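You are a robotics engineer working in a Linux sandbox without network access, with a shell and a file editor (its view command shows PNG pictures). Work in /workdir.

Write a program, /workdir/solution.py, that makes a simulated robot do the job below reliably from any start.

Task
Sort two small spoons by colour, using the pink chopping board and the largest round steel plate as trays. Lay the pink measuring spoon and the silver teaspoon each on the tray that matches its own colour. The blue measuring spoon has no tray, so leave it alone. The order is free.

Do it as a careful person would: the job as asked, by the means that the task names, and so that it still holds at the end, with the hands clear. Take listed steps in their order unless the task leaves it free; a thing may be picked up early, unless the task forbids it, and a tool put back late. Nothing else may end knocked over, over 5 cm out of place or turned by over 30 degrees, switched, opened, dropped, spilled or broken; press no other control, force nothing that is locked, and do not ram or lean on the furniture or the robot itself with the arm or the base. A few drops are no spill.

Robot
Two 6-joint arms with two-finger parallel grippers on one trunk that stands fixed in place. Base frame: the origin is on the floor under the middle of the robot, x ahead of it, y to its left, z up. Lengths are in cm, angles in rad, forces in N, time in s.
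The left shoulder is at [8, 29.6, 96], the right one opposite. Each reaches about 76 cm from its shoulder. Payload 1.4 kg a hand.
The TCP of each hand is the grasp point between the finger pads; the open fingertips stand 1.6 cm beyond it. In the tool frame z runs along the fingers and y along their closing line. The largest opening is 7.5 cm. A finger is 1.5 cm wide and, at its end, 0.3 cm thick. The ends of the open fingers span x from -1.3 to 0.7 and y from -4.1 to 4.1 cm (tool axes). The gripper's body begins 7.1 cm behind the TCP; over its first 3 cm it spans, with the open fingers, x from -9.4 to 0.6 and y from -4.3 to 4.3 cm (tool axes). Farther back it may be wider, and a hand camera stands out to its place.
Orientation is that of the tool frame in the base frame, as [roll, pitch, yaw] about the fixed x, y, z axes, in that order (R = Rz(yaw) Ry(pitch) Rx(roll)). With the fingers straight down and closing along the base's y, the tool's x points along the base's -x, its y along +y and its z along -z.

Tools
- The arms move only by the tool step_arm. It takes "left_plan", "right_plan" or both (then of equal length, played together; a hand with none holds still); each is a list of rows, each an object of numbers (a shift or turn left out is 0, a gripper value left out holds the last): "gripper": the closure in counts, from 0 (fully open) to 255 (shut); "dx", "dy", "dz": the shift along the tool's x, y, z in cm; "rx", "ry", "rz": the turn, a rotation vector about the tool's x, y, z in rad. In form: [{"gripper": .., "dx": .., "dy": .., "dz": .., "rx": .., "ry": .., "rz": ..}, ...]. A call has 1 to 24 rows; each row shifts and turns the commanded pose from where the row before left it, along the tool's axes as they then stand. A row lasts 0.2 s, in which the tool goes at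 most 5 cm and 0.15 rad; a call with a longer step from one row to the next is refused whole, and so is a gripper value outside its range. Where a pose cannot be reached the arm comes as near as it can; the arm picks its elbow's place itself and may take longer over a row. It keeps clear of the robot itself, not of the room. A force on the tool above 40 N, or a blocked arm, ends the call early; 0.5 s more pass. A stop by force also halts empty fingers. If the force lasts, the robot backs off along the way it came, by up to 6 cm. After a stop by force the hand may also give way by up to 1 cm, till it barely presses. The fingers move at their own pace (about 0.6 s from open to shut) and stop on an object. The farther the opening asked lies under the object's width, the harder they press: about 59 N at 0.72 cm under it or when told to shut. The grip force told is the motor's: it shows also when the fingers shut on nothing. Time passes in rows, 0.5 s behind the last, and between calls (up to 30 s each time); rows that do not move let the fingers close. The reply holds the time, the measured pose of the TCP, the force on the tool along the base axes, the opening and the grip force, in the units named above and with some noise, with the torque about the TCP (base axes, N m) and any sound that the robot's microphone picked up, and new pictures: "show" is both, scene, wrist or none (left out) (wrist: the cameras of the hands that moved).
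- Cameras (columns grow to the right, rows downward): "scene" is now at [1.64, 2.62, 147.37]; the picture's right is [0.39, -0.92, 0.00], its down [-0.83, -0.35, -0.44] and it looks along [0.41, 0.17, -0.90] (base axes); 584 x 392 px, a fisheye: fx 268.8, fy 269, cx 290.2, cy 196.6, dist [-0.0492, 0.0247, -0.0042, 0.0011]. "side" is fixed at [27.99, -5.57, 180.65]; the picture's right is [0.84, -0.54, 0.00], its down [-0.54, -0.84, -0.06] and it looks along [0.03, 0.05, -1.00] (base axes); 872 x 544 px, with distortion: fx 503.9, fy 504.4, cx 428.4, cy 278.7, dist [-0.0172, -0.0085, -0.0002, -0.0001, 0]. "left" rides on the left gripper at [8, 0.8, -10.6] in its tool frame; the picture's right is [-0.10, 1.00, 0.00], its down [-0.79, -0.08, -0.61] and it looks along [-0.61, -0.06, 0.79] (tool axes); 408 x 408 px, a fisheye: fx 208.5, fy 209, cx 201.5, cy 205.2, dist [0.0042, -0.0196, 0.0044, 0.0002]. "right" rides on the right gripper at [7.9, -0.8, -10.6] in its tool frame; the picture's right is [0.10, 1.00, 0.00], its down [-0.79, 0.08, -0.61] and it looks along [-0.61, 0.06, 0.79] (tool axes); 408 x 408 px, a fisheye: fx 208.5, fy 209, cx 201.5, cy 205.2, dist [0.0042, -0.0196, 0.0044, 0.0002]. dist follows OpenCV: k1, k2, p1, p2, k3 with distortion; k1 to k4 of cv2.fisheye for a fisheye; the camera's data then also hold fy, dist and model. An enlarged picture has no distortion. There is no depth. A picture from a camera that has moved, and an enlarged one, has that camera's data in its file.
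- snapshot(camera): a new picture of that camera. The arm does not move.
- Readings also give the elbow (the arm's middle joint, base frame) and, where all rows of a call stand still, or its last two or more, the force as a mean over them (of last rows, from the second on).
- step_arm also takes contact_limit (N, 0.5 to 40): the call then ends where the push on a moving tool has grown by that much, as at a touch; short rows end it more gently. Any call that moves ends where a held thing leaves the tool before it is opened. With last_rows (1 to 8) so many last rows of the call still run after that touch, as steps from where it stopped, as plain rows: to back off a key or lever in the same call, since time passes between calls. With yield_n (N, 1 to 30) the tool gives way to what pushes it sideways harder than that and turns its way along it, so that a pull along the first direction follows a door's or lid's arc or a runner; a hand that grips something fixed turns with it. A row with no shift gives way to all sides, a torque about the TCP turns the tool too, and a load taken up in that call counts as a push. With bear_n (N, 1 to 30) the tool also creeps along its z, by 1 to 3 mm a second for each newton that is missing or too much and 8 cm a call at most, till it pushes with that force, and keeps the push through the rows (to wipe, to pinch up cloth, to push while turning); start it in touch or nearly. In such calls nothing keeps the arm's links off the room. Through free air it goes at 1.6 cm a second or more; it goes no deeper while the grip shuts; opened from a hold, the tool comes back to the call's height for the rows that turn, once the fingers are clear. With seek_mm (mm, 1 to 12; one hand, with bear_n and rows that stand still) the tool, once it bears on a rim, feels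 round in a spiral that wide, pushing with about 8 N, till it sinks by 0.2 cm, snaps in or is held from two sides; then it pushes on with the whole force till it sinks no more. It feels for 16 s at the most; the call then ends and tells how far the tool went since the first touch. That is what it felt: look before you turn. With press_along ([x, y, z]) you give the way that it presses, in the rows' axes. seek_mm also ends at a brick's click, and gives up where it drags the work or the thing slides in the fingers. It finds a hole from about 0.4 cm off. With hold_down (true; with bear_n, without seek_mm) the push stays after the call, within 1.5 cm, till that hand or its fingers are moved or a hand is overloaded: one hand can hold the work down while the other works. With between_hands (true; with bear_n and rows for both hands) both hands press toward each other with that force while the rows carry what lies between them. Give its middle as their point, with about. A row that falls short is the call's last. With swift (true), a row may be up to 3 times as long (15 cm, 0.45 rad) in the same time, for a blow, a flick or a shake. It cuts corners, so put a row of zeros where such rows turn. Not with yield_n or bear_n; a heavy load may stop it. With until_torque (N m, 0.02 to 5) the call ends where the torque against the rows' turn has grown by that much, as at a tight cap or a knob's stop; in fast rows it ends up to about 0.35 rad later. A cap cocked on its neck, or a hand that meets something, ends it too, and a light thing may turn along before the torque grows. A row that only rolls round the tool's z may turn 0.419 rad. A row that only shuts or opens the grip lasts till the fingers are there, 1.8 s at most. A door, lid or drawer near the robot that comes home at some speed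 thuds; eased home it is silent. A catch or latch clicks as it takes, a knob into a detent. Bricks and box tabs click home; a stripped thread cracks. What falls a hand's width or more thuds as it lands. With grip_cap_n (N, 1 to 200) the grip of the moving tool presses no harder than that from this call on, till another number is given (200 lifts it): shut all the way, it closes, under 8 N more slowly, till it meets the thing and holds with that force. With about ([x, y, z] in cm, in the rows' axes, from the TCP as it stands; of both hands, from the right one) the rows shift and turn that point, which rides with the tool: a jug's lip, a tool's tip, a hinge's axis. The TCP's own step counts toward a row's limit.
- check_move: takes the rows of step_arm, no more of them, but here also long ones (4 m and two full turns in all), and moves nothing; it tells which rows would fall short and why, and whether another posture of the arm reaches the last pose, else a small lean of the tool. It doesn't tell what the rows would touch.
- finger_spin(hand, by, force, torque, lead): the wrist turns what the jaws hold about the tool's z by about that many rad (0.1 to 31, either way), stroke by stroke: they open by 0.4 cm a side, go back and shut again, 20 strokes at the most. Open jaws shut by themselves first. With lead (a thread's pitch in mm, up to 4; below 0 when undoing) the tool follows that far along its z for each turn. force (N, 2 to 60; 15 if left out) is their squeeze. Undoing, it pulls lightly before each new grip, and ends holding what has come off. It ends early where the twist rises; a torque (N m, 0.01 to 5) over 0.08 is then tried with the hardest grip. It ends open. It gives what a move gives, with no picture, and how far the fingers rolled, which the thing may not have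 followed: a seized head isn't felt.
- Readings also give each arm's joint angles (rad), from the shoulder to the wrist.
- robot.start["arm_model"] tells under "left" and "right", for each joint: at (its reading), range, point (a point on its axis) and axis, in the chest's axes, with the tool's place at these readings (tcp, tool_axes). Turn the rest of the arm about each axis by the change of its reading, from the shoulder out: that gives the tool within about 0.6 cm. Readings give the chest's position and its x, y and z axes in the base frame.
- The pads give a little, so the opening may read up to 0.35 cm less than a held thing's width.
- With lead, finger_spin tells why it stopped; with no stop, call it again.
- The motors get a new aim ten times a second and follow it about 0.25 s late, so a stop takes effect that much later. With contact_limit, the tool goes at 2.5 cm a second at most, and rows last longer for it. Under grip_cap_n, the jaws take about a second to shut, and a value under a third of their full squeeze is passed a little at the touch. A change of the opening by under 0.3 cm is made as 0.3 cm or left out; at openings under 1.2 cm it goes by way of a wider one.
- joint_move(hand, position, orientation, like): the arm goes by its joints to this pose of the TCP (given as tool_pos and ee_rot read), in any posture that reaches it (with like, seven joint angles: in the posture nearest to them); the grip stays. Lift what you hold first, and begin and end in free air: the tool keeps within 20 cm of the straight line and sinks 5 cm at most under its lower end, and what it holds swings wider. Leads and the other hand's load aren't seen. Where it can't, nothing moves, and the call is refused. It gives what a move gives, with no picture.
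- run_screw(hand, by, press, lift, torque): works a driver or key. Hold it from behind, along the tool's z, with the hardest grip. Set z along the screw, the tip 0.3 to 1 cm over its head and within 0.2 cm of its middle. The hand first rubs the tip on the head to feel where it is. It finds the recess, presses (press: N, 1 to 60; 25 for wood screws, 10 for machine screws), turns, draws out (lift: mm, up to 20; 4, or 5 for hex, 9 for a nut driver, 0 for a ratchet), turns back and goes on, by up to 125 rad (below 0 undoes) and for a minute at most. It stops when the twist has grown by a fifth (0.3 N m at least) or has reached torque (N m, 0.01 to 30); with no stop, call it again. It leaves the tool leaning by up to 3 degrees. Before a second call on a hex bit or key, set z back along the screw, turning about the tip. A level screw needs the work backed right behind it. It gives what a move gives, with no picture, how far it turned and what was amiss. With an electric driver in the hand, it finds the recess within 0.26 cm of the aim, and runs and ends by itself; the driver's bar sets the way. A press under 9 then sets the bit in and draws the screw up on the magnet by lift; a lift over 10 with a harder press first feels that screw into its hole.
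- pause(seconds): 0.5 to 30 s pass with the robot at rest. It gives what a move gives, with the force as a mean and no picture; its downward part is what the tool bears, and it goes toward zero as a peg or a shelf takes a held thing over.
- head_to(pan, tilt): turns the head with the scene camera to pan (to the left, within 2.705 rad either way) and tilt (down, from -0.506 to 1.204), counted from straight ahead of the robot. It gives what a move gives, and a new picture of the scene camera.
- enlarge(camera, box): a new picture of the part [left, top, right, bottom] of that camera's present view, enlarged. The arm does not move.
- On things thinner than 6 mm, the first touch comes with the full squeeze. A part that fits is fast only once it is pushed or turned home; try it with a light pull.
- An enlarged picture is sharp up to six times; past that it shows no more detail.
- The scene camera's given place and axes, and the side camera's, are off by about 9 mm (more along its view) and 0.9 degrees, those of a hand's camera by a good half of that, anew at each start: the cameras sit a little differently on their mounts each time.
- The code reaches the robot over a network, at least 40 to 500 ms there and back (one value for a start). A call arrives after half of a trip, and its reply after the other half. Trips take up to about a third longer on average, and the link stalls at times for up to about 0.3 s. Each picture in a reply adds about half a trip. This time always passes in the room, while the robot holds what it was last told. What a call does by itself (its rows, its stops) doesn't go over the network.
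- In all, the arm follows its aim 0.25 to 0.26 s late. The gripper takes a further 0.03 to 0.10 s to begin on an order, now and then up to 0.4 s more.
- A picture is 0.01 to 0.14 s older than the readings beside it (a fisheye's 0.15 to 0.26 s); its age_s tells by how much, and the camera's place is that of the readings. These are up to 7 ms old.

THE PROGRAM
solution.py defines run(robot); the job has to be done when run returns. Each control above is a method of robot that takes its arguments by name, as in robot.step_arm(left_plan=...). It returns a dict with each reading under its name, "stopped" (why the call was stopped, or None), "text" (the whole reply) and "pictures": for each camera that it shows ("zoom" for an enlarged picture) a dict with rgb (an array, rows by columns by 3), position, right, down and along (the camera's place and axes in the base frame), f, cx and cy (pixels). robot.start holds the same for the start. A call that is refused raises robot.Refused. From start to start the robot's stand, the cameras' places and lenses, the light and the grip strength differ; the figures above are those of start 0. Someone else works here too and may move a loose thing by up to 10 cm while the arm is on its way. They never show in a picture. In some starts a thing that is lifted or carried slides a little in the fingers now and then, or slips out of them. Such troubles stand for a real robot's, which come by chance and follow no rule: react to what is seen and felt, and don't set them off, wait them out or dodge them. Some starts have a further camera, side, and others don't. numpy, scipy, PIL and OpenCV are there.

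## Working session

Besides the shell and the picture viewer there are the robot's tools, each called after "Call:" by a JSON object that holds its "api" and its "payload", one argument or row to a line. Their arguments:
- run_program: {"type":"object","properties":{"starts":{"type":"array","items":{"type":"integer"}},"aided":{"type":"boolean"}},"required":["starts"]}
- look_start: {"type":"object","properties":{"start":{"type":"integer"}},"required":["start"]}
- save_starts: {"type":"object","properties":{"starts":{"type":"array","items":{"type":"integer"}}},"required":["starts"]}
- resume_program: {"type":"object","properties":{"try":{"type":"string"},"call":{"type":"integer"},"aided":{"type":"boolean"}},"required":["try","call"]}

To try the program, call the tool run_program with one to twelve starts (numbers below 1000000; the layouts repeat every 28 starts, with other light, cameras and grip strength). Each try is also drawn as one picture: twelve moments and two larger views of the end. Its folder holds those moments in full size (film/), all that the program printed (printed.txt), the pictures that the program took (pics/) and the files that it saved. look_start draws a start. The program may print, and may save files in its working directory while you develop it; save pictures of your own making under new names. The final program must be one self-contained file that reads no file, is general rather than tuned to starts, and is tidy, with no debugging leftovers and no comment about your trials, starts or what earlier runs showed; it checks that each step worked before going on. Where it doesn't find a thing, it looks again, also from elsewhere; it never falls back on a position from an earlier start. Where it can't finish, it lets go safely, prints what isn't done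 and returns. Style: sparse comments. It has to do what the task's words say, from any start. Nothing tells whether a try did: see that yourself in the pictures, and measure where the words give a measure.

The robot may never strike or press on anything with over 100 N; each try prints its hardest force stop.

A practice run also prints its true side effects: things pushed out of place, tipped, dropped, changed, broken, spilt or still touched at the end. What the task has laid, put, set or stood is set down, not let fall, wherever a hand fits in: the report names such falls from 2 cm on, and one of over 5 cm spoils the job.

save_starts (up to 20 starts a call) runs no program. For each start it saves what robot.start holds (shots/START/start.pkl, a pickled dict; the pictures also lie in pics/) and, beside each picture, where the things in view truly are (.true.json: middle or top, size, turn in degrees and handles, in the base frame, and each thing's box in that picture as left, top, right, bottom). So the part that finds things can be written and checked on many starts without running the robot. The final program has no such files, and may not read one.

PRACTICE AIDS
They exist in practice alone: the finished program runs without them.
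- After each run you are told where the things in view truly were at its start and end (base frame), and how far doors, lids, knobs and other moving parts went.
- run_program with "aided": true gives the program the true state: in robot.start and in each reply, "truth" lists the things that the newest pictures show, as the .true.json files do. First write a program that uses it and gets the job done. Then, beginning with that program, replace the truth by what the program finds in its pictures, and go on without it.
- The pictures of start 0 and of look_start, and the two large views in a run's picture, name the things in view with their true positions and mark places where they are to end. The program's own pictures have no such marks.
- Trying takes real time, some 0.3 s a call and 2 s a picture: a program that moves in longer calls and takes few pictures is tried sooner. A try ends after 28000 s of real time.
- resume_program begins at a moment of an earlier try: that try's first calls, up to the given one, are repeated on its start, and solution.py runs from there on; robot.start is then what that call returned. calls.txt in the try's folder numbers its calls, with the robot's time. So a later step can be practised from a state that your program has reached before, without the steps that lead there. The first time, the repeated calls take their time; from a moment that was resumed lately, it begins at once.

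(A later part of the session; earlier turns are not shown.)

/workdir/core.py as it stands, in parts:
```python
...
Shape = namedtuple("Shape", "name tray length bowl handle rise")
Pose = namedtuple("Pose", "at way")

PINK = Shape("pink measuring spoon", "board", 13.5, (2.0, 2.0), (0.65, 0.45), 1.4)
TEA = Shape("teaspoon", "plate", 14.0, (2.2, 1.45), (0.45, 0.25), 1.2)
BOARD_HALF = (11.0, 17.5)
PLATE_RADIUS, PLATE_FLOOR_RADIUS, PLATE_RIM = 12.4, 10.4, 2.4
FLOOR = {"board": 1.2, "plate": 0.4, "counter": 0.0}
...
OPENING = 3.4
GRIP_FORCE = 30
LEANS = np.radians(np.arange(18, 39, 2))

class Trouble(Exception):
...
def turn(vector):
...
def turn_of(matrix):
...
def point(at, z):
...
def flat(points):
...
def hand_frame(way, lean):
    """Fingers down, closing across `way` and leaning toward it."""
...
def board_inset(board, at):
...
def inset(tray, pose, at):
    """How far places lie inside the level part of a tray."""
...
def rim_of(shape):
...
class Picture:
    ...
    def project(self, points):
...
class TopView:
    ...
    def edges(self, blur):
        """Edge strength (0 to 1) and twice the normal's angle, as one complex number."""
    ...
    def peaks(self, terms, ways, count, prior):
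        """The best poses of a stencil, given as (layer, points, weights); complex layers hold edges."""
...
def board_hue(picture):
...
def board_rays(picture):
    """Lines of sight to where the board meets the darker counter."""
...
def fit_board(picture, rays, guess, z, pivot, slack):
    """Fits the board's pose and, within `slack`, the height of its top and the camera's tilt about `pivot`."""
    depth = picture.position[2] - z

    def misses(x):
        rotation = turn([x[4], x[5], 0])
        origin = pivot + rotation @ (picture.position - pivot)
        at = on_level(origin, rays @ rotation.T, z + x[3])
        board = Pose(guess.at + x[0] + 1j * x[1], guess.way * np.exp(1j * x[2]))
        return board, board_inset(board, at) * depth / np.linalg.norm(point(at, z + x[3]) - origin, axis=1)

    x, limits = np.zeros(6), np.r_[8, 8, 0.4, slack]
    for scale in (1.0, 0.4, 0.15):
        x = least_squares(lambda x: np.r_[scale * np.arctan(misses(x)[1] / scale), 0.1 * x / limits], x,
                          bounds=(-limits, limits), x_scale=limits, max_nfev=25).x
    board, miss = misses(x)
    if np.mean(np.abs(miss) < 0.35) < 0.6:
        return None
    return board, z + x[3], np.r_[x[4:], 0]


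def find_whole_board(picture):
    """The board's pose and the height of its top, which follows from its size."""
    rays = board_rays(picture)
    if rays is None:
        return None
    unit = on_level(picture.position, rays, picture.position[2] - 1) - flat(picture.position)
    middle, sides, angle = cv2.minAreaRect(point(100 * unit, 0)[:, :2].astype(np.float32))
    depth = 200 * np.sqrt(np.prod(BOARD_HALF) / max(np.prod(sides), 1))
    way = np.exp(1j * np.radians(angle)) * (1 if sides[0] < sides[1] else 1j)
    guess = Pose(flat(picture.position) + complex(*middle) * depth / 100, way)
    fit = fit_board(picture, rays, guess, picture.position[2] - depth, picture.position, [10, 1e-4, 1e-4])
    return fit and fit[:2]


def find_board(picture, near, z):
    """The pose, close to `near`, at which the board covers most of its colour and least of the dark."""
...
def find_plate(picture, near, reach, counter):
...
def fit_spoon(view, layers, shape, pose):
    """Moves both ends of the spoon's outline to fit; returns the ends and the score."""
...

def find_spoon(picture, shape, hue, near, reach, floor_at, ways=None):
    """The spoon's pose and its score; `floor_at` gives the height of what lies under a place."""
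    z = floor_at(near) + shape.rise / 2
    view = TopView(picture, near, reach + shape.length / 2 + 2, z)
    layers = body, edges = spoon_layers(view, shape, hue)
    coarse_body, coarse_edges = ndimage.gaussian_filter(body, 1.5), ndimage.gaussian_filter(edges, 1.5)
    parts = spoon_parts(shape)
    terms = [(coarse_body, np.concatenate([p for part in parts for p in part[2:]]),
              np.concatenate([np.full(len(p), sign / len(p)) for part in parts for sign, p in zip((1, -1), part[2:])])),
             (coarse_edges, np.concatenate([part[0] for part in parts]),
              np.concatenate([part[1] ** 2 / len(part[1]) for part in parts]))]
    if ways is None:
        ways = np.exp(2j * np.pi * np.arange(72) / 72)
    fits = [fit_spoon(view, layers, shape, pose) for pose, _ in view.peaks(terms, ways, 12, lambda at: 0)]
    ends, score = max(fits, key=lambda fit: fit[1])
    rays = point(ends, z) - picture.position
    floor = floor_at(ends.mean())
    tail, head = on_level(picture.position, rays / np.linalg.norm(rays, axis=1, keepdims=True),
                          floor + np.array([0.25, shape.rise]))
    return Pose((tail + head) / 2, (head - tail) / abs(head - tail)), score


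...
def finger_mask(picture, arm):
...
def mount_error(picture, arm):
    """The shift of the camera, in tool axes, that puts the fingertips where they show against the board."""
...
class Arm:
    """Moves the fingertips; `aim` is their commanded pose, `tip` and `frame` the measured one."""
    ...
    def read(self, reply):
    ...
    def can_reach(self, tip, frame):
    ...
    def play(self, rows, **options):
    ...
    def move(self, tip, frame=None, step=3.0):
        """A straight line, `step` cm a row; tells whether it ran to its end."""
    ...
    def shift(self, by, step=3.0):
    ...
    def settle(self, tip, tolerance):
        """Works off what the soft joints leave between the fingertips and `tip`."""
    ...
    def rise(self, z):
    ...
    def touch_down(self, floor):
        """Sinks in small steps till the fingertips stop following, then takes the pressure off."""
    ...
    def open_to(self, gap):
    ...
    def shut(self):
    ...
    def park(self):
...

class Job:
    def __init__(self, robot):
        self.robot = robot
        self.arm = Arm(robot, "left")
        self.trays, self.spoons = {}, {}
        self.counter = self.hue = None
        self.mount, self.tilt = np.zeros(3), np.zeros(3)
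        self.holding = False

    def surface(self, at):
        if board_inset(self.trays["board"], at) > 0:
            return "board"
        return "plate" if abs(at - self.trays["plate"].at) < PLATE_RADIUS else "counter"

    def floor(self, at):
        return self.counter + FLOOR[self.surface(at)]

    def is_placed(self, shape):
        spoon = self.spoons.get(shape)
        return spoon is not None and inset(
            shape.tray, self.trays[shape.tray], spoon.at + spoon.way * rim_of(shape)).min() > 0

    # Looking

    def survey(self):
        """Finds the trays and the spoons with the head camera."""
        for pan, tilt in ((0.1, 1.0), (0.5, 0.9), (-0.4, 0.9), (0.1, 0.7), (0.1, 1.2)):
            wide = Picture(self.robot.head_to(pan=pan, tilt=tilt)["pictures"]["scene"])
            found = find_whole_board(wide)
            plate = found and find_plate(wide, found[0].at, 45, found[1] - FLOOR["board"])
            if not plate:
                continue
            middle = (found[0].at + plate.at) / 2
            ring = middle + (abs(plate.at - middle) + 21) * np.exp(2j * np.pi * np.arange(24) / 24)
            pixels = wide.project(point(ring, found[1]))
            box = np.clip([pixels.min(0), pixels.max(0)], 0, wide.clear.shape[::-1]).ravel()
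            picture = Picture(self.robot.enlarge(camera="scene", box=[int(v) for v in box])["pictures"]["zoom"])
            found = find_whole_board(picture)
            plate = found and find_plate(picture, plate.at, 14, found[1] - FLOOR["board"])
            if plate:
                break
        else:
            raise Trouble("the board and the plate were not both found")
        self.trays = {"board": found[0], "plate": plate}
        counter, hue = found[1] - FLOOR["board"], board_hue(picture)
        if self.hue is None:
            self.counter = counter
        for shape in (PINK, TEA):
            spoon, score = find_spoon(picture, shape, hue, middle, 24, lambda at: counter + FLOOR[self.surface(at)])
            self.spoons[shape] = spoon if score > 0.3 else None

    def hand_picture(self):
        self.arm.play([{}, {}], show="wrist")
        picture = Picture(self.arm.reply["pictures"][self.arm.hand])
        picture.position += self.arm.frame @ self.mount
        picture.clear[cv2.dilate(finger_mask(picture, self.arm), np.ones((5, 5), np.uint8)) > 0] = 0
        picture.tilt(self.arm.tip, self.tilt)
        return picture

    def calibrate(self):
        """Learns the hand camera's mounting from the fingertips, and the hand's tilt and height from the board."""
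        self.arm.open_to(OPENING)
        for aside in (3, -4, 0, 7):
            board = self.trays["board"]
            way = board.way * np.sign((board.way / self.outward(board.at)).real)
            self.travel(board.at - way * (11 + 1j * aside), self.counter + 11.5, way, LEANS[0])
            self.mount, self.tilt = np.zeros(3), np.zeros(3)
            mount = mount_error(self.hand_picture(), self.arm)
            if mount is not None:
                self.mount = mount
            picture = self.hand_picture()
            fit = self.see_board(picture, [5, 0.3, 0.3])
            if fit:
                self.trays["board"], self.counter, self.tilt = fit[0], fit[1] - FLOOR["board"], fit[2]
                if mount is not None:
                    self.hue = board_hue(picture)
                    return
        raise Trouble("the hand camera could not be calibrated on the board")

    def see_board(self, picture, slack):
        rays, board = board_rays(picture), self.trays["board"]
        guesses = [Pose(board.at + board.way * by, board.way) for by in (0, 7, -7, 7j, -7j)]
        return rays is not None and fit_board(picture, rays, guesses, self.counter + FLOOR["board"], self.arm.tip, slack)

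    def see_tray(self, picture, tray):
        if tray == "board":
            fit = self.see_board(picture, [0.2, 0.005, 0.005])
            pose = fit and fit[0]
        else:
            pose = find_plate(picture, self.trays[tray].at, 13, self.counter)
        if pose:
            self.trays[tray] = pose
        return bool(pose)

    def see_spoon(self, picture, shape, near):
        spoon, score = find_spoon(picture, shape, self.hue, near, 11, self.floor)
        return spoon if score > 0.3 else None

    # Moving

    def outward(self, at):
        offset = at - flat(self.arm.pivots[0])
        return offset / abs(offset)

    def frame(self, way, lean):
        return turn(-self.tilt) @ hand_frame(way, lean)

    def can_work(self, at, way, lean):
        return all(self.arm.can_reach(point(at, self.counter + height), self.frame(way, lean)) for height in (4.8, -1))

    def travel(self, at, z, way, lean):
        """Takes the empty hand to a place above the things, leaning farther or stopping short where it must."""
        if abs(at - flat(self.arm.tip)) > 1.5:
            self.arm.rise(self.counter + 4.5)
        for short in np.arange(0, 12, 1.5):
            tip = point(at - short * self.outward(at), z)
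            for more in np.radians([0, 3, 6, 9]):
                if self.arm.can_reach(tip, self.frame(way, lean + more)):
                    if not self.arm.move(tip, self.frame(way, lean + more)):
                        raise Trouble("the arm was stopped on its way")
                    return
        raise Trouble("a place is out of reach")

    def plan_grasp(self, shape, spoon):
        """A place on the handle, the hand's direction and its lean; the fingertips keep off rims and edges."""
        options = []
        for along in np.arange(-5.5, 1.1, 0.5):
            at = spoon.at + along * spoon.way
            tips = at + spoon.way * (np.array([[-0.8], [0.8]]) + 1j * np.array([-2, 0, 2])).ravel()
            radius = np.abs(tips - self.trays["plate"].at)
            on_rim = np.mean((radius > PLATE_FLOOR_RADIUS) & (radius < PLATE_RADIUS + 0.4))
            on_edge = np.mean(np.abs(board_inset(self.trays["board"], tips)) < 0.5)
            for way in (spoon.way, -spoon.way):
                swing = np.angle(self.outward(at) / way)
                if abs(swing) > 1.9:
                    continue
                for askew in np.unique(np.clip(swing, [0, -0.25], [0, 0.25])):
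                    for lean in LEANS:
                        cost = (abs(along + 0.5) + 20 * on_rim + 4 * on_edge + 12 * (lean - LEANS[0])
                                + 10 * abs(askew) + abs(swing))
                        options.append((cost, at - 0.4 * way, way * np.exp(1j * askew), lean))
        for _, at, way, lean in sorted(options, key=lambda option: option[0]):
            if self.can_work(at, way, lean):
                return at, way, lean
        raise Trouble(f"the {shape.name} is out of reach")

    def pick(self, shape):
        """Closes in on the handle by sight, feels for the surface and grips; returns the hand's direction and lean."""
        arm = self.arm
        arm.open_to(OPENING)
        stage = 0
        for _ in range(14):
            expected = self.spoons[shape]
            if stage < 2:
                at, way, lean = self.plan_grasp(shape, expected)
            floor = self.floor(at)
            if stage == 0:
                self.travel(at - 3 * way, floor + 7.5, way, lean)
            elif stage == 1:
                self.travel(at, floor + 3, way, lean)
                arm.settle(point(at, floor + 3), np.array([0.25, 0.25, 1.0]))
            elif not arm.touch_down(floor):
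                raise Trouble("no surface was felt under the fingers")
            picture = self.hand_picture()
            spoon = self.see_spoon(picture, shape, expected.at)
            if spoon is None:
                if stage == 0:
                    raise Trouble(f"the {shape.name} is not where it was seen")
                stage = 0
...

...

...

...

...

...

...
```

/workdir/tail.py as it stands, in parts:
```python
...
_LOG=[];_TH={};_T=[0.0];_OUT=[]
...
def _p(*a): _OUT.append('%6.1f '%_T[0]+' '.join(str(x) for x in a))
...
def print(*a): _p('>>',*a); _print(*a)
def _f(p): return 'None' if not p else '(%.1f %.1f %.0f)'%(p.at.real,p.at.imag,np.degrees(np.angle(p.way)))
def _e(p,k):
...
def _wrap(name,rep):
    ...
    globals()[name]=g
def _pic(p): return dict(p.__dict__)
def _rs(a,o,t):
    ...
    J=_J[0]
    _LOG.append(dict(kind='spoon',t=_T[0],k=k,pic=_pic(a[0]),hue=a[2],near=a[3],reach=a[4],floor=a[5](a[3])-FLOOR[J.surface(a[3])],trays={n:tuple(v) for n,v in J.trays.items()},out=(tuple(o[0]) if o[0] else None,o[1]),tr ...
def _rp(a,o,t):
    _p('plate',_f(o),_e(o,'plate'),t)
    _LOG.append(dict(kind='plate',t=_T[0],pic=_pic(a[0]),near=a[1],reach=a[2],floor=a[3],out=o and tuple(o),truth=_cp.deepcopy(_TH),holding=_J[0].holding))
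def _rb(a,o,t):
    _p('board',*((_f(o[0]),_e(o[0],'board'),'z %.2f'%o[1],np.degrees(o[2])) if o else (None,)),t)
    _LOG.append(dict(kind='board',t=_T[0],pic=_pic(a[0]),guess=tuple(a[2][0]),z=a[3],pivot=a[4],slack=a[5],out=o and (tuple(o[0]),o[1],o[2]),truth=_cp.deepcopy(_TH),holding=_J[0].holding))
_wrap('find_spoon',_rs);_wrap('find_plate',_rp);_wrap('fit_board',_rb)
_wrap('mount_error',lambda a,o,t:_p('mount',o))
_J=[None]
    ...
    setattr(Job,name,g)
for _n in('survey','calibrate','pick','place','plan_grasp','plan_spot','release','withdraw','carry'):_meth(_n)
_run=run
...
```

```bash
cd /workdir && python - <<'E'
s=open('core.py').read()
s=s.replace('''    board, miss = misses(x)
    if np.mean(np.abs(miss) < 0.35) < 0.6:
        return None
    return board, z + x[3], np.r_[x[4:], 0]
''','''    board, at, miss = misses(x)
    local = (at[np.abs(miss) < 0.35] - board.at) / board.way
    sides = np.argmax(np.array([local.real, local.imag, -local.real, -local.imag]).T / np.tile(BOARD_HALF, 2), 1)
    if len(sides) < 0.6 * len(rays) or np.bincount(sides, minlength=4).min() < 4:
        return None
    return board, z + x[3], np.r_[x[4:], 0]
''')
s=s.replace("return board, board_inset(board, at) * depth /","return board, at, board_inset(board, at) * depth /")
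s=s.replace("misses(x)[1] / scale","misses(x)[2] / scale")
s=s.replace('''def find_spoon(picture, shape, hue, near, reach, floor_at, ways=None):
    """The spoon's pose and its score; `floor_at` gives the height of what lies under a place."""''','''def find_spoon(picture, shape, hue, near, reach, floor_at, prior):
    """The spoon's pose and its score; `floor_at` gives the height under a place, `prior` a penalty for it."""''')
s=s.replace('''    if ways is None:
        ways = np.exp(2j * np.pi * np.arange(72) / 72)
    fits = [fit_spoon(view, layers, shape, pose) for pose, _ in view.peaks(terms, ways, 12, lambda at: 0)]
    ends, score = max(fits, key=lambda fit: fit[1])
''','''    ways = np.exp(2j * np.pi * np.arange(72) / 72)
    fits = [fit_spoon(view, layers, shape, pose) for pose, _ in view.peaks(terms, ways, 12, lambda at: 4 * prior(at))]
    ends, score = max(((ends, score + prior(ends.mean())) for ends, score in fits), key=lambda fit: fit[1])
''')
a=s.index("class Job:")
s=s[:a]+'''class Job:
    def __init__(self, robot):
        self.robot = robot
        self.arm = Arm(robot, "left")
        self.trays, self.spoons = {}, {}
        self.counter = self.hue = None
        self.mount, self.tilt = np.zeros(3), np.zeros(3)
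        self.hold = None

    def surface(self, at):
        if board_inset(self.trays["board"], at) > 0:
            return "board"
        return "plate" if abs(at - self.trays["plate"].at) < PLATE_RADIUS else "counter"

    def floor(self, at):
        return self.counter + FLOOR[self.surface(at)]

    def is_placed(self, shape):
        spoon = self.spoons[shape]
        return inset(shape.tray, self.trays[shape.tray], spoon.at + spoon.way * rim_of(shape)).min() > 0

    def prior(self, shape, at):
        """Other cutlery lies about, so places far from the trays and from the last sighting count less."""
        distance = -np.max([inset(tray, pose, at) for tray, pose in self.trays.items()], 0)
        if shape in self.spoons:
            distance = np.minimum(distance, np.abs(at - self.spoons[shape].at) - 8)
        return -0.06 * np.maximum(distance - 2, 0)

    # Looking

    def head_picture(self):
        """An enlarged picture of both trays, the height of the counter in it and the trays' poses."""
        for pan, tilt in ((0.1, 1.0), (0.5, 0.9), (-0.4, 0.9), (0.1, 0.7), (0.1, 1.2)):
            wide = Picture(self.robot.head_to(pan=pan, tilt=tilt)["pictures"]["scene"])
            found = find_whole_board(wide)
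            plate = found and find_plate(wide, found[0].at, 45, found[1] - FLOOR["board"])
            if not plate:
                continue
            middle = (found[0].at + plate.at) / 2
            ring = middle + (abs(plate.at - middle) + 21) * np.exp(2j * np.pi * np.arange(24) / 24)
            pixels = wide.project(point(ring, found[1]))
            box = np.clip([pixels.min(0), pixels.max(0)], 0, wide.clear.shape[::-1]).ravel()
            picture = Picture(self.robot.enlarge(camera="scene", box=[int(v) for v in box])["pictures"]["zoom"])
            found = find_whole_board(picture)
            plate = found and find_plate(picture, plate.at, 14, found[1] - FLOOR["board"])
            if plate:
                return picture, found[1] - FLOOR["board"], {"board": found[0], "plate": plate}
        raise Trouble("the board and the plate were not both found")

    def survey(self):
        """Tells, for each spoon that the head camera sees, whether it lies on its tray."""
        picture, counter, self.trays = self.head_picture()
        if self.hue is None:
            self.counter = counter
        middle, placed = np.mean([tray.at for tray in self.trays.values()]), {}
        for shape in SPOONS:
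            spoon, score = find_spoon(picture, shape, board_hue(picture), middle, 30,
                                      lambda at: counter + FLOOR[self.surface(at)], lambda at: self.prior(shape, at))
            if score > LEAST_SCORE:
                self.spoons[shape] = spoon
                placed[shape] = self.is_placed(shape)
        return placed

    def hand_picture(self):
        self.arm.play([{}, {}], show="wrist")
        picture = Picture(self.arm.reply["pictures"][self.arm.hand])
        picture.position += self.arm.frame @ self.mount
        picture.clear[cv2.dilate(finger_mask(picture, self.arm), np.ones((5, 5), np.uint8)) > 0] = 0
        picture.tilt(self.arm.tip, self.tilt)
        return picture

    def calibrate(self):
        """Learns the hand camera's mounting from the fingertips, and the hand's tilt and height from the board."""
        self.arm.open_to(OPENING)
        for aside in (3, -4, 0, 7):
            board, top = self.trays["board"], self.counter + FLOOR["board"]
            way = board.way * np.sign((board.way / self.outward(board.at)).real)
            self.travel(board.at - way * (11 + 1j * aside), top + 10.5, way, LEANS[0])
            self.mount = np.zeros(3)
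            mount = mount_error(self.hand_picture(), self.arm)
            if mount is not None:
                self.mount = mount
            picture = self.hand_picture()
            self.see_tray(picture, "board")
            fit = fit_board(picture, board_rays(picture), self.trays["board"], top, self.arm.tip, [4, 0.17, 0.17])
            if fit and mount is not None:
                self.trays["board"], self.counter, self.tilt = fit[0], fit[1] - FLOOR["board"], fit[2]
                self.hue = board_hue(picture)
                return
        raise Trouble("the hand camera could not be calibrated on the board")

    def see_tray(self, picture, tray):
        if tray == "board":
            pose = find_board(picture, self.trays[tray], self.counter + FLOOR[tray])
        else:
            pose = find_plate(picture, self.trays[tray].at, 13, self.counter)
        if pose:
            self.trays[tray] = pose
        return bool(pose)

    def see_trays(self, picture, near):
        for tray in self.trays:
            if inset(tray, self.trays[tray], near) > -7:
                self.see_tray(picture, tray)

    def see_spoon(self, picture, shape, near):
        spoon, score = find_spoon(picture, shape, self.hue, near, 11, self.floor, lambda at: self.prior(shape, at))
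        if score > LEAST_SCORE:
            self.spoons[shape] = spoon
        return score > LEAST_SCORE

    def search(self, shape):
        """Looks for a spoon with the hand camera: where it last was, then over both trays."""
        board, plate = self.trays["board"], self.trays["plate"]
        places = [self.spoons[shape].at] if shape in self.spoons else []
        self.arm.open_to(7.0)
        for at in places + [plate.at, (plate.at + board.at) / 2, board.at - 8j * board.way, board.at + 8j * board.way]:
            for swing in (0, -0.7):
                way = self.outward(at) * np.exp(1j * swing)
                self.travel(at - 3 * way, self.counter + 9, way, LEANS[0])
                picture = self.hand_picture()
                self.see_trays(picture, at)
                if self.see_spoon(picture, shape, at):
                    return True
        return False

    # Moving

    def outward(self, at):
        offset = at - flat(self.arm.pivots[0])
        return offset / abs(offset)

    def frame(self, way, lean):
        return turn(-self.tilt) @ hand_frame(way, lean)

    def can_work(self, at, way, lean):
        return all(self.arm.can_reach(point(at, self.counter + height), self.frame(way, lean)) for height in (4.8, -1))

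    def travel(self, at, z, way, lean):
        """Takes the empty hand to a place above the things, leaning farther or stopping short where it must."""
        if abs(at - flat(self.arm.tip)) > 1.5:
            self.arm.rise(self.counter + 4.5)
        for short in np.arange(0, 12, 1.5):
            tip = point(at - short * self.outward(at), z)
            for more in np.radians([0, 3, 6, 9]):
                if self.arm.can_reach(tip, self.frame(way, lean + more)):
                    if not self.arm.move(tip, self.frame(way, lean + more)):
                        raise Trouble("the arm was stopped on its way")
                    return
        raise Trouble("a place is out of reach")

    def others(self, shape):
        """The outline of the other spoon."""
        return np.concatenate([[np.inf]] + [spoon.at + spoon.way * rim_of(other)
                                            for other, spoon in self.spoons.items() if other is not shape])

    def plan_grasp(self, shape):
        """A place on the handle, the hand's direction and its lean; the fingertips keep off rims and edges."""
        spoon, options = self.spoons[shape], []
        for along in np.arange(-5.5, 1.1, 0.5):
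            at = spoon.at + along * spoon.way
            tips = at + spoon.way * (np.array([[-0.8], [0.8]]) + 1j * np.array([-2, 0, 2])).ravel()
            radius = np.abs(tips - self.trays["plate"].at)
            on_rim = np.mean((radius > PLATE_FLOOR_RADIUS) & (radius < PLATE_RADIUS + 0.4))
            on_edge = np.mean(np.abs(board_inset(self.trays["board"], tips)) < 0.5)
            on_other = np.mean(np.abs(tips[:, None] - self.others(shape)).min(1) < 0.9)
            for way in (spoon.way, -spoon.way):
                swing = np.angle(self.outward(at) / way)
                if abs(swing) > 1.9:
                    continue
                for askew in np.unique(np.clip(swing, [0, -0.25], [0, 0.25])):
                    for lean in LEANS:
                        cost = (abs(along + 0.5) + 20 * (on_rim + on_other) + 4 * on_edge + 12 * (lean - LEANS[0])
                                + 10 * abs(askew) + abs(swing))
                        options.append((cost, at - 0.4 * way, way * np.exp(1j * askew), lean))
        for _, at, way, lean in sorted(options, key=lambda option: option[0]):
            if self.can_work(at, way, lean):
                return at, way, lean
        raise Trouble(f"the {shape.name} is out of reach")

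    def pick(self, shape):
        """Closes in on the handle by sight in three stages, feels for the surface and grips."""
        arm = self.arm
        arm.open_to(OPENING)
        stage = 0
        for _ in range(14):
            expected = self.spoons[shape]
            if stage < 2:
                at, way, lean = self.plan_grasp(shape)
            floor = self.floor(at)
            if stage == 0:
                self.travel(at - 3 * way, floor + 7.5, way, lean)
            elif stage == 1:
                self.travel(at, floor + 3, way, lean)
                arm.settle(point(at, floor + 3), np.array([0.25, 0.25, 1.0]))
            elif not arm.touch_down(floor):
                raise Trouble("no surface was felt under the fingers")
            picture = self.hand_picture()
            if stage == 0:
                self.see_trays(picture, expected.at)
            if not self.see_spoon(picture, shape, expected.at):
                if stage == 0:
                    raise Trouble(f"the {shape.name} is not where it was seen")
                stage = 0
                arm.rise(self.counter + 4.5)
                continue
            spoon = self.spoons[shape]
            moved = abs(spoon.at - expected.at) + 5 * abs(spoon.way - expected.way)
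            miss = (flat(arm.tip) - (spoon.at + (at - expected.at) * spoon.way / expected.way)) / spoon.way
            if stage == 0:
                stage = int(moved < 2.5)
            elif stage == 1:
                stage = 0 if moved > 3 else 2 if abs(miss.imag) < 0.5 and abs(miss.real) < 1.2 else 1
            else:
                if abs(miss.imag) < 0.9 and abs(miss.real) < 2 and moved < 3:
                    arm.shut()
                    if arm.gap > EMPTY_GAP:
                        level = np.clip(arm.tip[2] - floor, -0.7, 0.7) + self.counter
                        held = Pose(((spoon.at - flat(arm.tip)) / way).real, np.sign((spoon.way / way).real))
                        self.hold = Hold(shape, held, flat(arm.tip), way, lean, level)
                        return
                    arm.open_to(OPENING)
                stage = 0
                arm.rise(self.counter + 4.5)
        raise Trouble(f"the {shape.name} could not be gripped")

    def plan_spot(self):
        """A place for the fingertips and the hand's direction that lay the held spoon on a free part of its tray."""
        shape, held, _, way, lean, _ = self.hold
        tray = self.trays[shape.tray]
        steps = np.arange(-12, 12.1, 1.0)
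        middles = tray.at + (steps + 1j * steps[:, None]).ravel()
        options = []
        for swing in np.radians([0, -15, 15, -30, 30, -50, 50, -75, 75]):
            new_way = way * np.exp(1j * swing)
            rim = middles[:, None] + new_way * held.way * rim_of(shape)[::3]
            margin = inset(shape.tray, tray, rim).min(1)
            room = np.abs(rim[..., None] - self.others(shape)[::3]).min((1, 2))
            cost = (0.3 * np.abs(middles - tray.at) + 3 * np.maximum(3 - margin, 0) + 2 * abs(swing)
                    + np.maximum(6 - room, 0) + 20 * (room < 1.5))
            options += [(c, middle - new_way * held.at, new_way) for c, middle, m in zip(cost, middles, margin) if m > 0.5]
        for _, at, new_way in sorted(options, key=lambda option: option[0])[:1000]:
            if self.can_work(at, new_way, lean):
                return at, new_way
        raise Trouble(f"no free place on the {shape.tray} is in reach")

    def check_hold(self, moved=True):
        if self.arm.gap < EMPTY_GAP or "left the tool" in (self.arm.reply["stopped"] or ""):
            shape, held = self.hold[:2]
            way = -flat(self.arm.frame[:, 0]) / abs(flat(self.arm.frame[:, 0]))
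            self.spoons[shape], self.hold = Pose(flat(self.arm.tip) + way * held.at, way * held.way), None
            raise Trouble(f"the {shape.name} slipped out of the fingers")
        if not moved:
            raise Trouble("a move with a spoon in hand did not end as planned")

    def carry(self, at, way):
        """Carries the spoon just high enough to clear the plate's rim."""
        arm, z = self.arm, self.hold.level + PLATE_RIM + 1.6
        self.check_hold(arm.rise(z))
        start, frame = flat(arm.aim[0]), arm.aim[1]
        spin = turn_of(frame.T @ self.frame(way, self.hold.lean))
        count = int(abs(at - start) / 7) + 1
        for part in np.arange(1, count + 1) / count:
            height = arm.aim[0][2] + np.clip(z - arm.tip[2], -0.8, 0.8)
            self.check_hold(arm.move(point(start + part * (at - start), height), frame @ turn(part * spin), 1.5))

    def place(self):
        """Sets the held spoon down; the tray is checked by sight before lowering and before letting go."""
        tray = self.hold.shape.tray
        at, way = self.plan_spot()
        lowered = False
        for _ in range(8):
            if lowered:
                self.check_hold(self.arm.touch_down(self.floor(at)))
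            else:
                self.carry(at, way)
            picture, expected = self.hand_picture(), self.trays[tray]
            self.check_hold()
            if not self.see_tray(picture, tray) and not lowered:
                raise Trouble(f"the {tray} is not where it was seen")
            if abs(self.trays[tray].at - expected.at) > 2:
                at, way = self.plan_spot()
                lowered = False
            elif lowered:
                return self.release(way)
            else:
                lowered = True
        raise Trouble(f"the {tray} did not stay in place")

    def release(self, way):
        shape, held = self.hold[:2]
        self.spoons[shape], self.hold = Pose(flat(self.arm.tip) + way * held.at, way * held.way), None
        self.arm.open_to(self.arm.gap + 1.0)
        self.arm.open_to(2.8)
        self.arm.rise(self.counter + 4.5)

    def withdraw(self):
        """Puts a spoon that is still held back where it was taken from, and takes the hand away."""
        arm = self.arm
        if self.hold:
            self.carry(self.hold.taken_at, self.hold.way)
            self.check_hold(arm.touch_down(self.floor(self.hold.taken_at)))
            self.release(self.hold.way)
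        if self.counter is not None and arm.tip[2] < self.counter + 8:
            arm.rise(self.counter + 4.5)
            arm.shift(point(-3 * self.outward(flat(arm.tip)), 6))
        arm.park()

    def sort(self):
        """Returns the spoons that are not seen on their trays at the end."""
        Arm(self.robot, "right").park()
        left, tries = list(SPOONS), dict.fromkeys(SPOONS, 0)
        for _ in range(2 * TRIES + 2):
            try:
                self.withdraw()
                placed = self.survey()
                left = [shape for shape in SPOONS if not placed.get(shape)]
                if left and self.hue is None:
                    self.calibrate()
                for shape in left:
                    if shape not in placed and tries[shape] <= TRIES:
                        if self.search(shape):
                            placed[shape] = self.is_placed(shape)
                        else:
                            tries[shape] += 3
                left = [shape for shape in SPOONS if not placed.get(shape)]
                if all(tries[shape] >= TRIES for shape in left):
                    break
                for shape in left:
                    if shape in placed and tries[shape] < TRIES:
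                        tries[shape] += 1
                        self.pick(shape)
                        self.place()
                        break
            except (Trouble, self.robot.Refused) as trouble:
                print(f"Looking again: {trouble}.")
        try:
            self.withdraw()
        except (Trouble, self.robot.Refused) as trouble:
            print(f"Not done: the hand is not clear, as {trouble}.")
        return left


def run(robot):
    left = Job(robot).sort()
    for shape in left:
        print(f"Not done: the {shape.name} is not seen on the {shape.tray}.")
    if not left:
        print("Done: both spoons lie on their trays.")
'''
s=s.replace('''Pose = namedtuple("Pose", "at way")
''','''Pose = namedtuple("Pose", "at way")
Hold = namedtuple("Hold", "shape pose taken_at way lean level")
''')
s=s.replace('''BOARD_HALF =''','''SPOONS = (PINK, TEA)
BOARD_HALF =''',1)
s=s.replace('''GRIP_FORCE = 30
''','''EMPTY_GAP = 0.08
GRIP_FORCE = 30
LEAST_SCORE = 0.3
TRIES = 6
''')
s=s.replace('''    depth = picture.position[2] - z

    def misses''','''    if rays is None:
        return None
    depth = picture.position[2] - z

    def misses''')
open('core.py','w').write(s)

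t=open('tail.py').read()
t=t.replace("holding=J.holding","holding=bool(J.hold),last={n.name:tuple(v) for n,v in J.spoons.items()}").replace("_J[0].holding","bool(_J[0].hold)")
t=t.replace("guess=tuple(a[2][0])","guess=tuple(a[2])")
t=t.replace("_wrap('find_spoon',_rs)","""def _rf(a,o,t):
    _p('board~',_f(o),_e(o,'board'),t)
    _LOG.append(dict(kind='board~',t=_T[0],pic=_pic(a[0]),near=tuple(a[1]),z=a[2],out=o and tuple(o),truth=_cp.deepcopy(_TH),holding=bool(_J[0].hold)))
_wrap('find_board',_rf);_wrap('find_spoon',_rs)""")
t=t.replace("'withdraw','carry')","'withdraw','carry','search')")
t=t.replace("def _pic(p): return dict(p.__dict__)","def _pic(p): return dict(p.__dict__)")
open('tail.py','w').write(t)
E
cat core.py tail.py > solution.py && python -c "import solution" && python an21.py | head -5
```

```text
5.5 far (-1.3 0.7 180) 75.39072290686
5.5 far (-1.4 0.5 180) 75.42832628570785
15.5 (-1.0 0.1 3) 0.2s | 15.5 (-1.0 0.1 3) 0.4s | 15.5 (-1.0 0.1 3) 0.5s | ('(-0.5 0.4 1)', np.float64(76.99), array([-0.99, -2.23,  0.  ]))
54.9 (-0.4 0.7 3) 0.2s | 54.9 (-0.4 0.7 3) 0.3s | 54.9 (-0.4 0.7 3) 0.5s | ('(-0.5 0.2 1)', np.float64(77.37), array([-0.5 ,  0.19,  0.  ]))
57.3 (-0.4 1.0 3) 0.2s | 57.3 (-0.4 1.0 3) 0.3s | 57.3 (-0.4 1.0 3) 0.5s | ('(-0.5 0.3 2)', np.float64(77.45), array([-0.3 ,  0.23,  0.  ]))
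```

Call:
{"api": "run_program", "payload": {
  "starts": [0,1,2],
  "aided": true
}}

```text
start 0: the program ran to its end; ended at 542 s after 385 calls; force stops 0; side effects: none; picture: runs/008_start0/film.png
truly, at the start (base frame, cm): measuring spoon middle [37.1, 0.7, 77.2], turned -45.0 degrees; chopping board middle [55.9, 19.8, 76.6], turned -45.0 degrees; teaspoon middle [53.7, 17.7, 77.9], turned -45.0 degrees; large steel plate middle [31.8, 0.7, 77.2], turned -45.0 degrees; measuring spoon middle [47.2, -18.9, 76.6], turned -45.0 degrees; long spoon middle [59.7, -18.4, 88.0], turned -151.0 degrees; long spoon middle [61.9, -20.4, 88.0], turned -163.0 degrees; long spoon middle [61.5, -18.7, 86.1], turned -116.0 degrees; long spoon middle [63.9, -21.7, 87.0], turned -118.0 degrees; drink stirrer middle [65.7, -23.5, 88.4], turned -136.0 degrees; long spoon middle [65.7, -24.2, 88.0], turned -97.0 degrees; small spoon middle [57.8, -15.7, 82.3], turned -134.0 degrees; cutlery caddy middle [63.1, -17.8, 83.4], turned -45.0 degrees
truly, at the end (base frame, cm): measuring spoon middle [58.7, 26.5, 78.0], turned -43.0 degrees; chopping board middle [55.9, 19.8, 76.6], turned -45.0 degrees; teaspoon middle [31.4, -0.7, 77.1], turned -48.0 degrees; large steel plate middle [31.7, 0.3, 77.2], turned -46.0 degrees; measuring spoon middle [47.2, -18.9, 76.6], turned -45.0 degrees; long spoon middle [59.7, -18.4, 88.0], turned -151.0 degrees; long spoon middle [61.9, -20.4, 88.0], turned -163.0 degrees
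truly, parts that move: mixer rotor turns from 0 (shut) to 360 (open) degrees: 0 at the start, 0 to 0 on the way, 0 at the end
Looking again: the teaspoon could not be gripped.
Looking again: the teaspoon could not be gripped.
Looking again: the teaspoon is out of reach.
Looking again: the teaspoon could not be gripped.
Looking again: the arm was stopped on its way.
Not done: the teaspoon is not seen on the plate.

start 1: the program ran to its end; ended at 296 s after 219 calls; force stops 0; side effects: none; picture: runs/008_start1/film.png
truly, at the start (base frame, cm): measuring spoon middle [44.2, 0.7, 77.2], turned -45.0 degrees; chopping board middle [62.9, 19.8, 76.6], turned -45.0 degrees; teaspoon middle [60.8, 17.7, 77.9], turned -45.0 degrees; large steel plate middle [38.9, 0.7, 77.2], turned -45.0 degrees; measuring spoon middle [54.3, -18.9, 76.6], turned -45.0 degrees; small spoon middle [64.9, -15.7, 82.3], turned -134.0 degrees; long spoon middle [66.7, -18.4, 88.0], turned -151.0 degrees; small spoon middle [67.7, -12.5, 81.4], turned 45.0 degrees; long spoon middle [68.5, -18.7, 86.1], turned -116.0 degrees; long spoon middle [70.0, -13.9, 88.0], turned 73.0 degrees; long spoon middle [68.9, -20.4, 88.0], turned -163.0 degrees; cutlery caddy middle [70.1, -17.8, 83.4], turned -45.0 degrees; long spoon middle [71.0, -21.8, 87.0], turned -118.0 degrees; drink stirrer middle [73.1, -16.3, 89.8], turned 56.0 degrees; drink stirrer middle [72.7, -23.6, 88.4], turned -136.0 degrees; long spoon middle [72.7, -24.3, 88.0], turned -97.0 degrees
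truly, at the end (base frame, cm): measuring spoon middle [58.9, 20.7, 78.0], turned -52.0 degrees; chopping board middle [63.0, 19.8, 76.6], turned -45.0 degrees; teaspoon middle [38.9, 1.5, 77.1], turned -16.0 degrees; large steel plate middle [38.9, 1.0, 77.2], turned -46.0 degrees
truly, parts that move: mixer drive coupling turns from 0 (shut) to 360 (open) degrees: 0 at the start, 0 to 0 on the way, 0 at the end
Looking again: the teaspoon slipped out of the fingers.
Looking again: the teaspoon slipped out of the fingers.
Done: both spoons lie on their trays.

start 2: the program ran to its end; ended at 539 s after 368 calls; force stops 0; side effects: none; picture: runs/008_start2/film.png
truly, at the start (base frame, cm): measuring spoon middle [40.6, -2.9, 77.2], turned -45.0 degrees; chopping board middle [59.4, 16.3, 76.6], turned -45.0 degrees; teaspoon middle [57.3, 14.2, 77.9], turned -45.0 degrees; large steel plate middle [35.4, -2.8, 77.2], turned -45.0 degrees; measuring spoon middle [50.7, -22.4, 76.6], turned -45.0 degrees; long spoon middle [63.2, -21.9, 88.0], turned -151.0 degrees; small spoon middle [61.3, -19.3, 82.3], turned -134.0 degrees; long spoon middle [66.5, -17.4, 88.0], turned 73.0 degrees; long spoon middle [65.4, -23.9, 88.0], turned -163.0 degrees; long spoon middle [65.0, -22.2, 86.1], turned -116.0 degrees; small spoon middle [64.1, -16.0, 81.4], turned 45.0 degrees
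truly, at the end (base frame, cm): measuring spoon middle [60.2, 20.8, 78.1], turned -33.0 degrees; chopping board middle [59.4, 16.3, 76.6], turned -45.0 degrees; teaspoon middle [57.3, 14.1, 77.9], turned -45.0 degrees; large steel plate middle [36.4, -3.8, 77.2], turned -45.0 degrees; measuring spoon middle [50.7, -22.4, 76.6], turned -45.0 degrees; long spoon middle [63.2, -21.9, 88.0], turned -151.0 degrees
truly, parts that move: mixer safety pin slides from 0 (shut) to 4 (open) mm: -0 at the start, -0 to -0 on the way, -0 at the end; mixer drive coupling turns from 0 (shut) to 360 (open) degrees: 0 at the start, 0 to 0 on the way, 0 at the end; mixer rotor turns from 0 (shut) to 360 (open) degrees: 0 at the start, 0 to 0 on the way, 0 at the end
Looking again: the teaspoon is out of reach.
Looking again: the teaspoon could not be gripped.
Looking again: the teaspoon could not be gripped.
Looking again: the teaspoon could not be gripped.
Looking again: the teaspoon could not be gripped.
Looking again: the teaspoon could not be gripped.
Not done: the teaspoon is not seen on the plate.
```

```bash
cd /workdir && grep -v '^ *[0-9.]* *#' runs/008_start0/trace.txt | cut -c1-170 | head -170
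```

```text
   0.0       TRUTH pink [37.1, 0.7, 77.2] -45.0 20 [75.7, 78.8]
   0.0       TRUTH board [55.9, 19.8, 76.6] -45.0 0 [76.0, 77.2]
   0.0       TRUTH tea [53.7, 17.7, 77.9] -45.0 0 [77.2, 78.6]
   0.0       TRUTH plate [31.8, 0.7, 77.2] -45.0 0 [76.0, 78.4]
   0.0       TRUTH blue [47.2, -18.9, 76.6] -45.0 0 [76.0, 77.2]
   2.3 WITHDRAW
   4.2 SURVEY
   5.5 board (55.5 21.3 135) err(-1.3 0.7 180) z 75.39 [-0.  0.  0.] 0.0s
   5.5 plate (30.7 2.1 0) err(-1.7 0.2 45) 0.3s
   5.5 board (55.3 21.2 135) err(-1.4 0.5 180) z 75.43 [-0. -0.  0.] 0.0s
   5.5 plate (30.9 2.1 0) err(-1.6 0.3 45) 0.1s
   5.5 spoon pink zoom (36.6 1.6 -47) 0.78 err(-1.0 0.3 -2) 1.7s
   5.5 spoon tea zoom (53.2 19.0 -45) 0.62 err(-1.3 0.6 -0) 1.6s
   5.5 CALIBRATE
  15.0 mount [ 0.12 -0.68  0.04]
  16.1 board~ (55.5 19.4 138) err(0.0 -0.6 -177) 0.1s
  16.1 board (55.8 20.4 136) err(-0.5 0.3 -179) z 76.98 [-1.05 -2.24  0.  ] 0.0s
  16.1 PICK pink measuring spoon
  17.7 PLAN_GRASP pink measuring spoon
  17.7   plan (36+2.2j) -47.0 [18.] 0.0s
  21.4 plate (32.5 1.9 0) err(-0.3 1.3 45) 0.0s
  21.4 spoon pink hand (38.2 1.0 -45) 0.70 err(0.6 1.0 0) 0.4s
  21.4 PLAN_GRASP pink measuring spoon
  21.4   plan (37.5+1.6j) -45.0 [18.] 0.0s
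  25.2 spoon pink hand (38.4 0.6 -42) 0.71 err(1.0 0.9 3) 0.4s
  39.6       TRUTH pink [37.3, 0.5, 77.2] -45.0 20 [75.7, 78.8]
  39.6 spoon pink hand (38.8 -0.3 -47) 0.62 err(1.6 0.5 -2) 0.4s
  43.2 PLACE
  43.2 PLAN_SPOT
  43.2   plan (58.8+26.4j) -45.0 [] 0.0s
  43.2 CARRY
  55.2       TRUTH pink [58.7, 26.3, 81.1] -43.0 22 [79.4, 82.8]
  55.2       TRUTH plate [31.7, 0.3, 77.2] -46.0 0 [76.0, 78.4]
  55.2 board~ (56.0 20.8 136) err(-0.6 0.8 -179) 0.1s
  69.6       TRUTH pink [58.7, 26.5, 78.1] -42.0 23 [76.5, 79.7]
  69.6 board~ (56.0 20.6 136) err(-0.5 0.6 -179) 0.1s
  69.6 RELEASE
  74.9 WITHDRAW
  79.0 SURVEY
  80.2 board (55.3 21.2 135) err(-1.4 0.6 180) z 75.53 [-0. -0.  0.] 0.0s
  80.2 plate (30.3 1.6 0) err(-1.9 -0.1 46) 0.3s
  80.2 board (55.2 21.1 135) err(-1.4 0.5 180) z 75.45 [-0. -0.  0.] 0.0s
  80.2 plate (30.9 1.8 0) err(-1.6 0.5 46) 0.0s
  80.2 spoon pink zoom (58.2 27.9 -46) 0.66 err(-1.4 0.7 -3) 1.6s
  80.2 spoon tea zoom (53.1 19.0 -45) 0.63 err(-1.3 0.5 0) 1.7s
  80.2 PICK teaspoon
  85.7 PLAN_GRASP teaspoon
  85.7   plan (52.5+19.7j) -45.0 [18.] 0.0s
  90.1 board~ (55.6 20.1 135) err(-0.4 0.1 180) 0.1s
  90.1 spoon tea hand (53.6 18.1 -43) 0.65 err(-0.3 0.2 2) 0.5s
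  90.1 PLAN_GRASP teaspoon
  90.1   plan (52.9+18.7j) -43.0 [18.] 0.0s
  93.2 spoon tea hand (53.5 18.0 -43) 0.60 err(-0.4 0.1 2) 0.5s
 108.9 spoon tea hand (56.3 27.7 -48) 0.50 err(-5.3 9.0 -3) 0.5s
 112.0 PLAN_GRASP teaspoon
 112.0   plan (56.4+27.7j) -48.0 [18.] 0.0s
 114.6 board~ (55.8 20.3 135) err(-0.4 0.3 180) 0.1s
 114.6 spoon tea hand (53.6 17.7 -45) 0.66 err(-0.1 -0.0 0) 0.5s
 114.6 PLAN_GRASP teaspoon
 114.6   plan (53+18.4j) -45.0 [18.] 0.0s
 117.8 board~ (55.6 20.3 135) err(-0.6 0.2 180) 0.1s
 117.8 spoon tea hand (53.7 18.1 -44) 0.69 err(-0.3 0.3 1) 0.5s
 117.8 PLAN_GRASP teaspoon
 117.8   plan (53.1+18.7j) -44.0 [18.] 0.0s
 122.4 spoon tea hand (53.6 17.9 -44) 0.59 err(-0.2 0.1 1) 0.5s
 138.0 spoon tea hand (56.4 27.6 -47) 0.50 err(-5.1 8.9 -2) 0.5s
 141.1 PLAN_GRASP teaspoon
 141.1   plan (56.5+27.5j) -47.0 [18.] 0.0s
 143.7 board~ (55.8 20.3 135) err(-0.4 0.3 180) 0.1s
 143.7 spoon tea hand (53.6 17.8 -45) 0.73 err(-0.1 -0.0 -0) 0.5s
 143.7 PLAN_GRASP teaspoon
 143.7   plan (53+18.4j) -45.0 [18.] 0.0s
 146.9 board~ (55.6 20.3 135) err(-0.6 0.2 180) 0.1s
 146.9 spoon tea hand (53.6 18.2 -43) 0.71 err(-0.4 0.3 2) 0.5s
 146.9 PLAN_GRASP teaspoon
 146.9   plan (53+18.8j) -43.0 [18.] 0.0s
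 150.7 spoon tea hand (53.7 17.9 -43) 0.64 err(-0.2 0.1 2) 0.5s
 167.5 spoon tea hand (56.5 27.6 -50) 0.50 err(-5.1 9.0 -5) 0.5s
 170.6 PLAN_GRASP teaspoon
 170.6   plan (56.9+27.2j) -50.0 [18.] 0.0s
 173.1 board~ (55.8 20.3 135) err(-0.4 0.3 180) 0.1s
 173.1 spoon tea hand (53.7 17.8 -44) 0.74 err(-0.1 0.0 1) 0.5s
 173.1 PLAN_GRASP teaspoon
 173.1   plan (53+18.4j) -44.0 [18.] 0.0s
 176.4 board~ (55.6 20.3 135) err(-0.6 0.2 180) 0.1s
 176.4 spoon tea hand (53.7 18.1 -44) 0.68 err(-0.3 0.3 1) 0.5s
 176.4 PLAN_GRASP teaspoon
 176.4   plan (53.1+18.7j) -44.0 [18.] 0.0s
 181.0 spoon tea hand (53.5 18.2 -43) 0.60 err(-0.5 0.2 2) 0.5s
 181.0 >> Looking again: the teaspoon could not be gripped.
 181.0 WITHDRAW
 185.8 SURVEY
 186.9 board (55.4 21.3 135) err(-1.4 0.7 180) z 75.45 [-0.  0.  0.] 0.0s
 186.9 plate (30.4 1.7 0) err(-1.9 -0.0 46) 0.3s
 186.9 board (55.2 21.1 135) err(-1.4 0.4 180) z 75.51 [-0. -0.  0.] 0.0s
 186.9 plate (30.8 1.7 0) err(-1.6 0.3 46) 0.0s
 186.9 spoon pink zoom (58.6 27.8 -41) 0.64 err(-0.9 0.9 2) 1.6s
 186.9 spoon tea zoom (53.1 19.0 -45) 0.63 err(-1.3 0.5 0) 1.8s
 186.9 PICK teaspoon
 192.4 PLAN_GRASP teaspoon
 192.4   plan (52.5+19.6j) -45.0 [18.] 0.0s
 196.8 board~ (55.8 20.3 135) err(-0.4 0.3 180) 0.1s
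 196.8 spoon tea hand (53.6 18.1 -43) 0.69 err(-0.3 0.2 2) 0.5s
 196.8 PLAN_GRASP teaspoon
 196.8   plan (53+18.7j) -43.0 [18.] 0.0s
 201.7 spoon tea hand (53.8 17.9 -43) 0.59 err(-0.0 0.2 2) 0.5s
 218.6 spoon tea hand (56.1 27.9 -50) 0.47 err(-5.5 9.0 -5) 0.5s
 221.8 PLAN_GRASP teaspoon
 221.8   plan (56.5+27.5j) -50.0 [18.] 0.0s
 224.3 board~ (56.0 20.3 135) err(-0.3 0.4 180) 0.1s
 224.3 spoon tea hand (53.7 17.8 -44) 0.74 err(-0.1 0.1 1) 0.5s
 224.3 PLAN_GRASP teaspoon
 224.3   plan (53+18.4j) -44.0 [18.] 0.0s
 227.6 board~ (55.6 20.3 135) err(-0.6 0.1 180) 0.1s
 227.6 spoon tea hand (53.7 18.1 -44) 0.68 err(-0.2 0.3 1) 0.5s
 227.6 PLAN_GRASP teaspoon
 227.6   plan (53.1+18.7j) -44.0 [18.] 0.0s
 233.1 spoon tea hand (53.7 18.2 -43) 0.62 err(-0.3 0.3 2) 0.5s
 250.0 spoon tea hand (56.7 27.6 -48) 0.48 err(-4.9 9.1 -3) 0.5s
 253.0 PLAN_GRASP teaspoon
 253.0   plan (57.1+27.1j) -48.0 [18.] 0.0s
 255.6 board~ (56.0 20.3 135) err(-0.3 0.4 180) 0.1s
 255.6 spoon tea hand (53.9 17.7 -44) 0.80 err(0.1 0.1 1) 0.5s
 255.6 PLAN_GRASP teaspoon
 255.6   plan (53.2+18.3j) -44.0 [18.] 0.0s
 258.9 board~ (55.6 20.3 135) err(-0.6 0.1 180) 0.1s
 258.9 spoon tea hand (53.6 18.1 -43) 0.68 err(-0.4 0.2 2) 0.4s
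 258.9 PLAN_GRASP teaspoon
 258.9   plan (52.9+18.7j) -43.0 [18.] 0.0s
 263.7 spoon tea hand (53.6 18.3 -43) 0.62 err(-0.6 0.4 2) 0.5s
 280.5 spoon tea hand (56.4 27.9 -48) 0.47 err(-5.2 9.1 -3) 0.5s
 283.6 PLAN_GRASP teaspoon
 283.6   plan (56.2+28.2j) -48.0 [18.] 0.0s
 286.4 board~ (56.0 20.3 135) err(-0.3 0.4 180) 0.1s
 286.4 spoon tea hand (53.4 18.0 -44) 0.65 err(-0.4 -0.0 1) 0.5s
 286.4 PLAN_GRASP teaspoon
 286.4   plan (52.7+18.6j) -44.0 [18.] 0.0s
 289.6 board~ (55.6 20.3 135) err(-0.6 0.1 180) 0.1s
 289.6 spoon tea hand (53.8 18.2 -42) 0.73 err(-0.3 0.4 3) 0.5s
 289.6 PLAN_GRASP teaspoon
 289.6   plan (53.1+18.8j) -42.0 [18.] 0.0s
 295.2 spoon tea hand (53.6 18.3 -43) 0.62 err(-0.5 0.3 2) 0.5s
 295.2 >> Looking again: the teaspoon could not be gripped.
 295.2 WITHDRAW
 299.9 SURVEY
 301.1 board (55.3 21.3 135) err(-1.4 0.6 180) z 75.51 [-0. -0.  0.] 0.0s
 301.1 plate (30.3 1.7 0) err(-1.9 -0.0 46) 0.3s
 301.1 board (55.2 21.1 135) err(-1.4 0.4 -180) z 75.53 [-0. -0.  0.] 0.0s
 301.1 plate (30.7 1.9 0) err(-1.8 0.4 46) 0.0s
 301.1 spoon pink zoom (58.1 27.9 -46) 0.66 err(-1.4 0.6 -3) 1.5s
 301.1 spoon tea zoom (53.2 19.0 -45) 0.63 err(-1.3 0.5 0) 1.6s
 301.1 PICK teaspoon
 306.3 PLAN_GRASP teaspoon
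 306.3   plan (52.5+19.6j) -45.0 [18.] 0.0s
 310.6 board~ (55.6 20.1 135) err(-0.4 0.0 -180) 0.1s
 310.6 spoon tea hand (53.5 18.2 -43) 0.69 err(-0.4 0.2 2) 0.5s
 310.6 PLAN_GRASP teaspoon
 310.6   plan (52.9+18.8j) -43.0 [18.] 0.0s
 316.5 spoon tea hand (71.3 33.0 -48) 0.56 err(1.7 23.3 -3) 0.5s
 316.5 PLAN_GRASP teaspoon
 316.5 >> Looking again: the teaspoon is out of reach.
 316.5 WITHDRAW
 325.8 SURVEY
 326.9 board (55.3 21.2 135) err(-1.4 0.6 180) z 75.54 [-0. -0.  0.] 0.0s
 326.9 plate (30.3 1.6 0) err(-1.9 -0.1 46) 0.3s
 326.9 board (55.2 21.1 135) err(-1.4 0.5 180) z 75.51 [-0. -0.  0.] 0.0s
 326.9 plate (30.9 1.8 0) err(-1.6 0.5 46) 0.0s
 326.9 spoon pink zoom (58.1 27.9 -46) 0.66 err(-1.4 0.6 -3) 1.5s
 326.9 spoon tea zoom (53.1 19.0 -45) 0.62 err(-1.4 0.5 0) 1.6s
 326.9 PICK teaspoon
```

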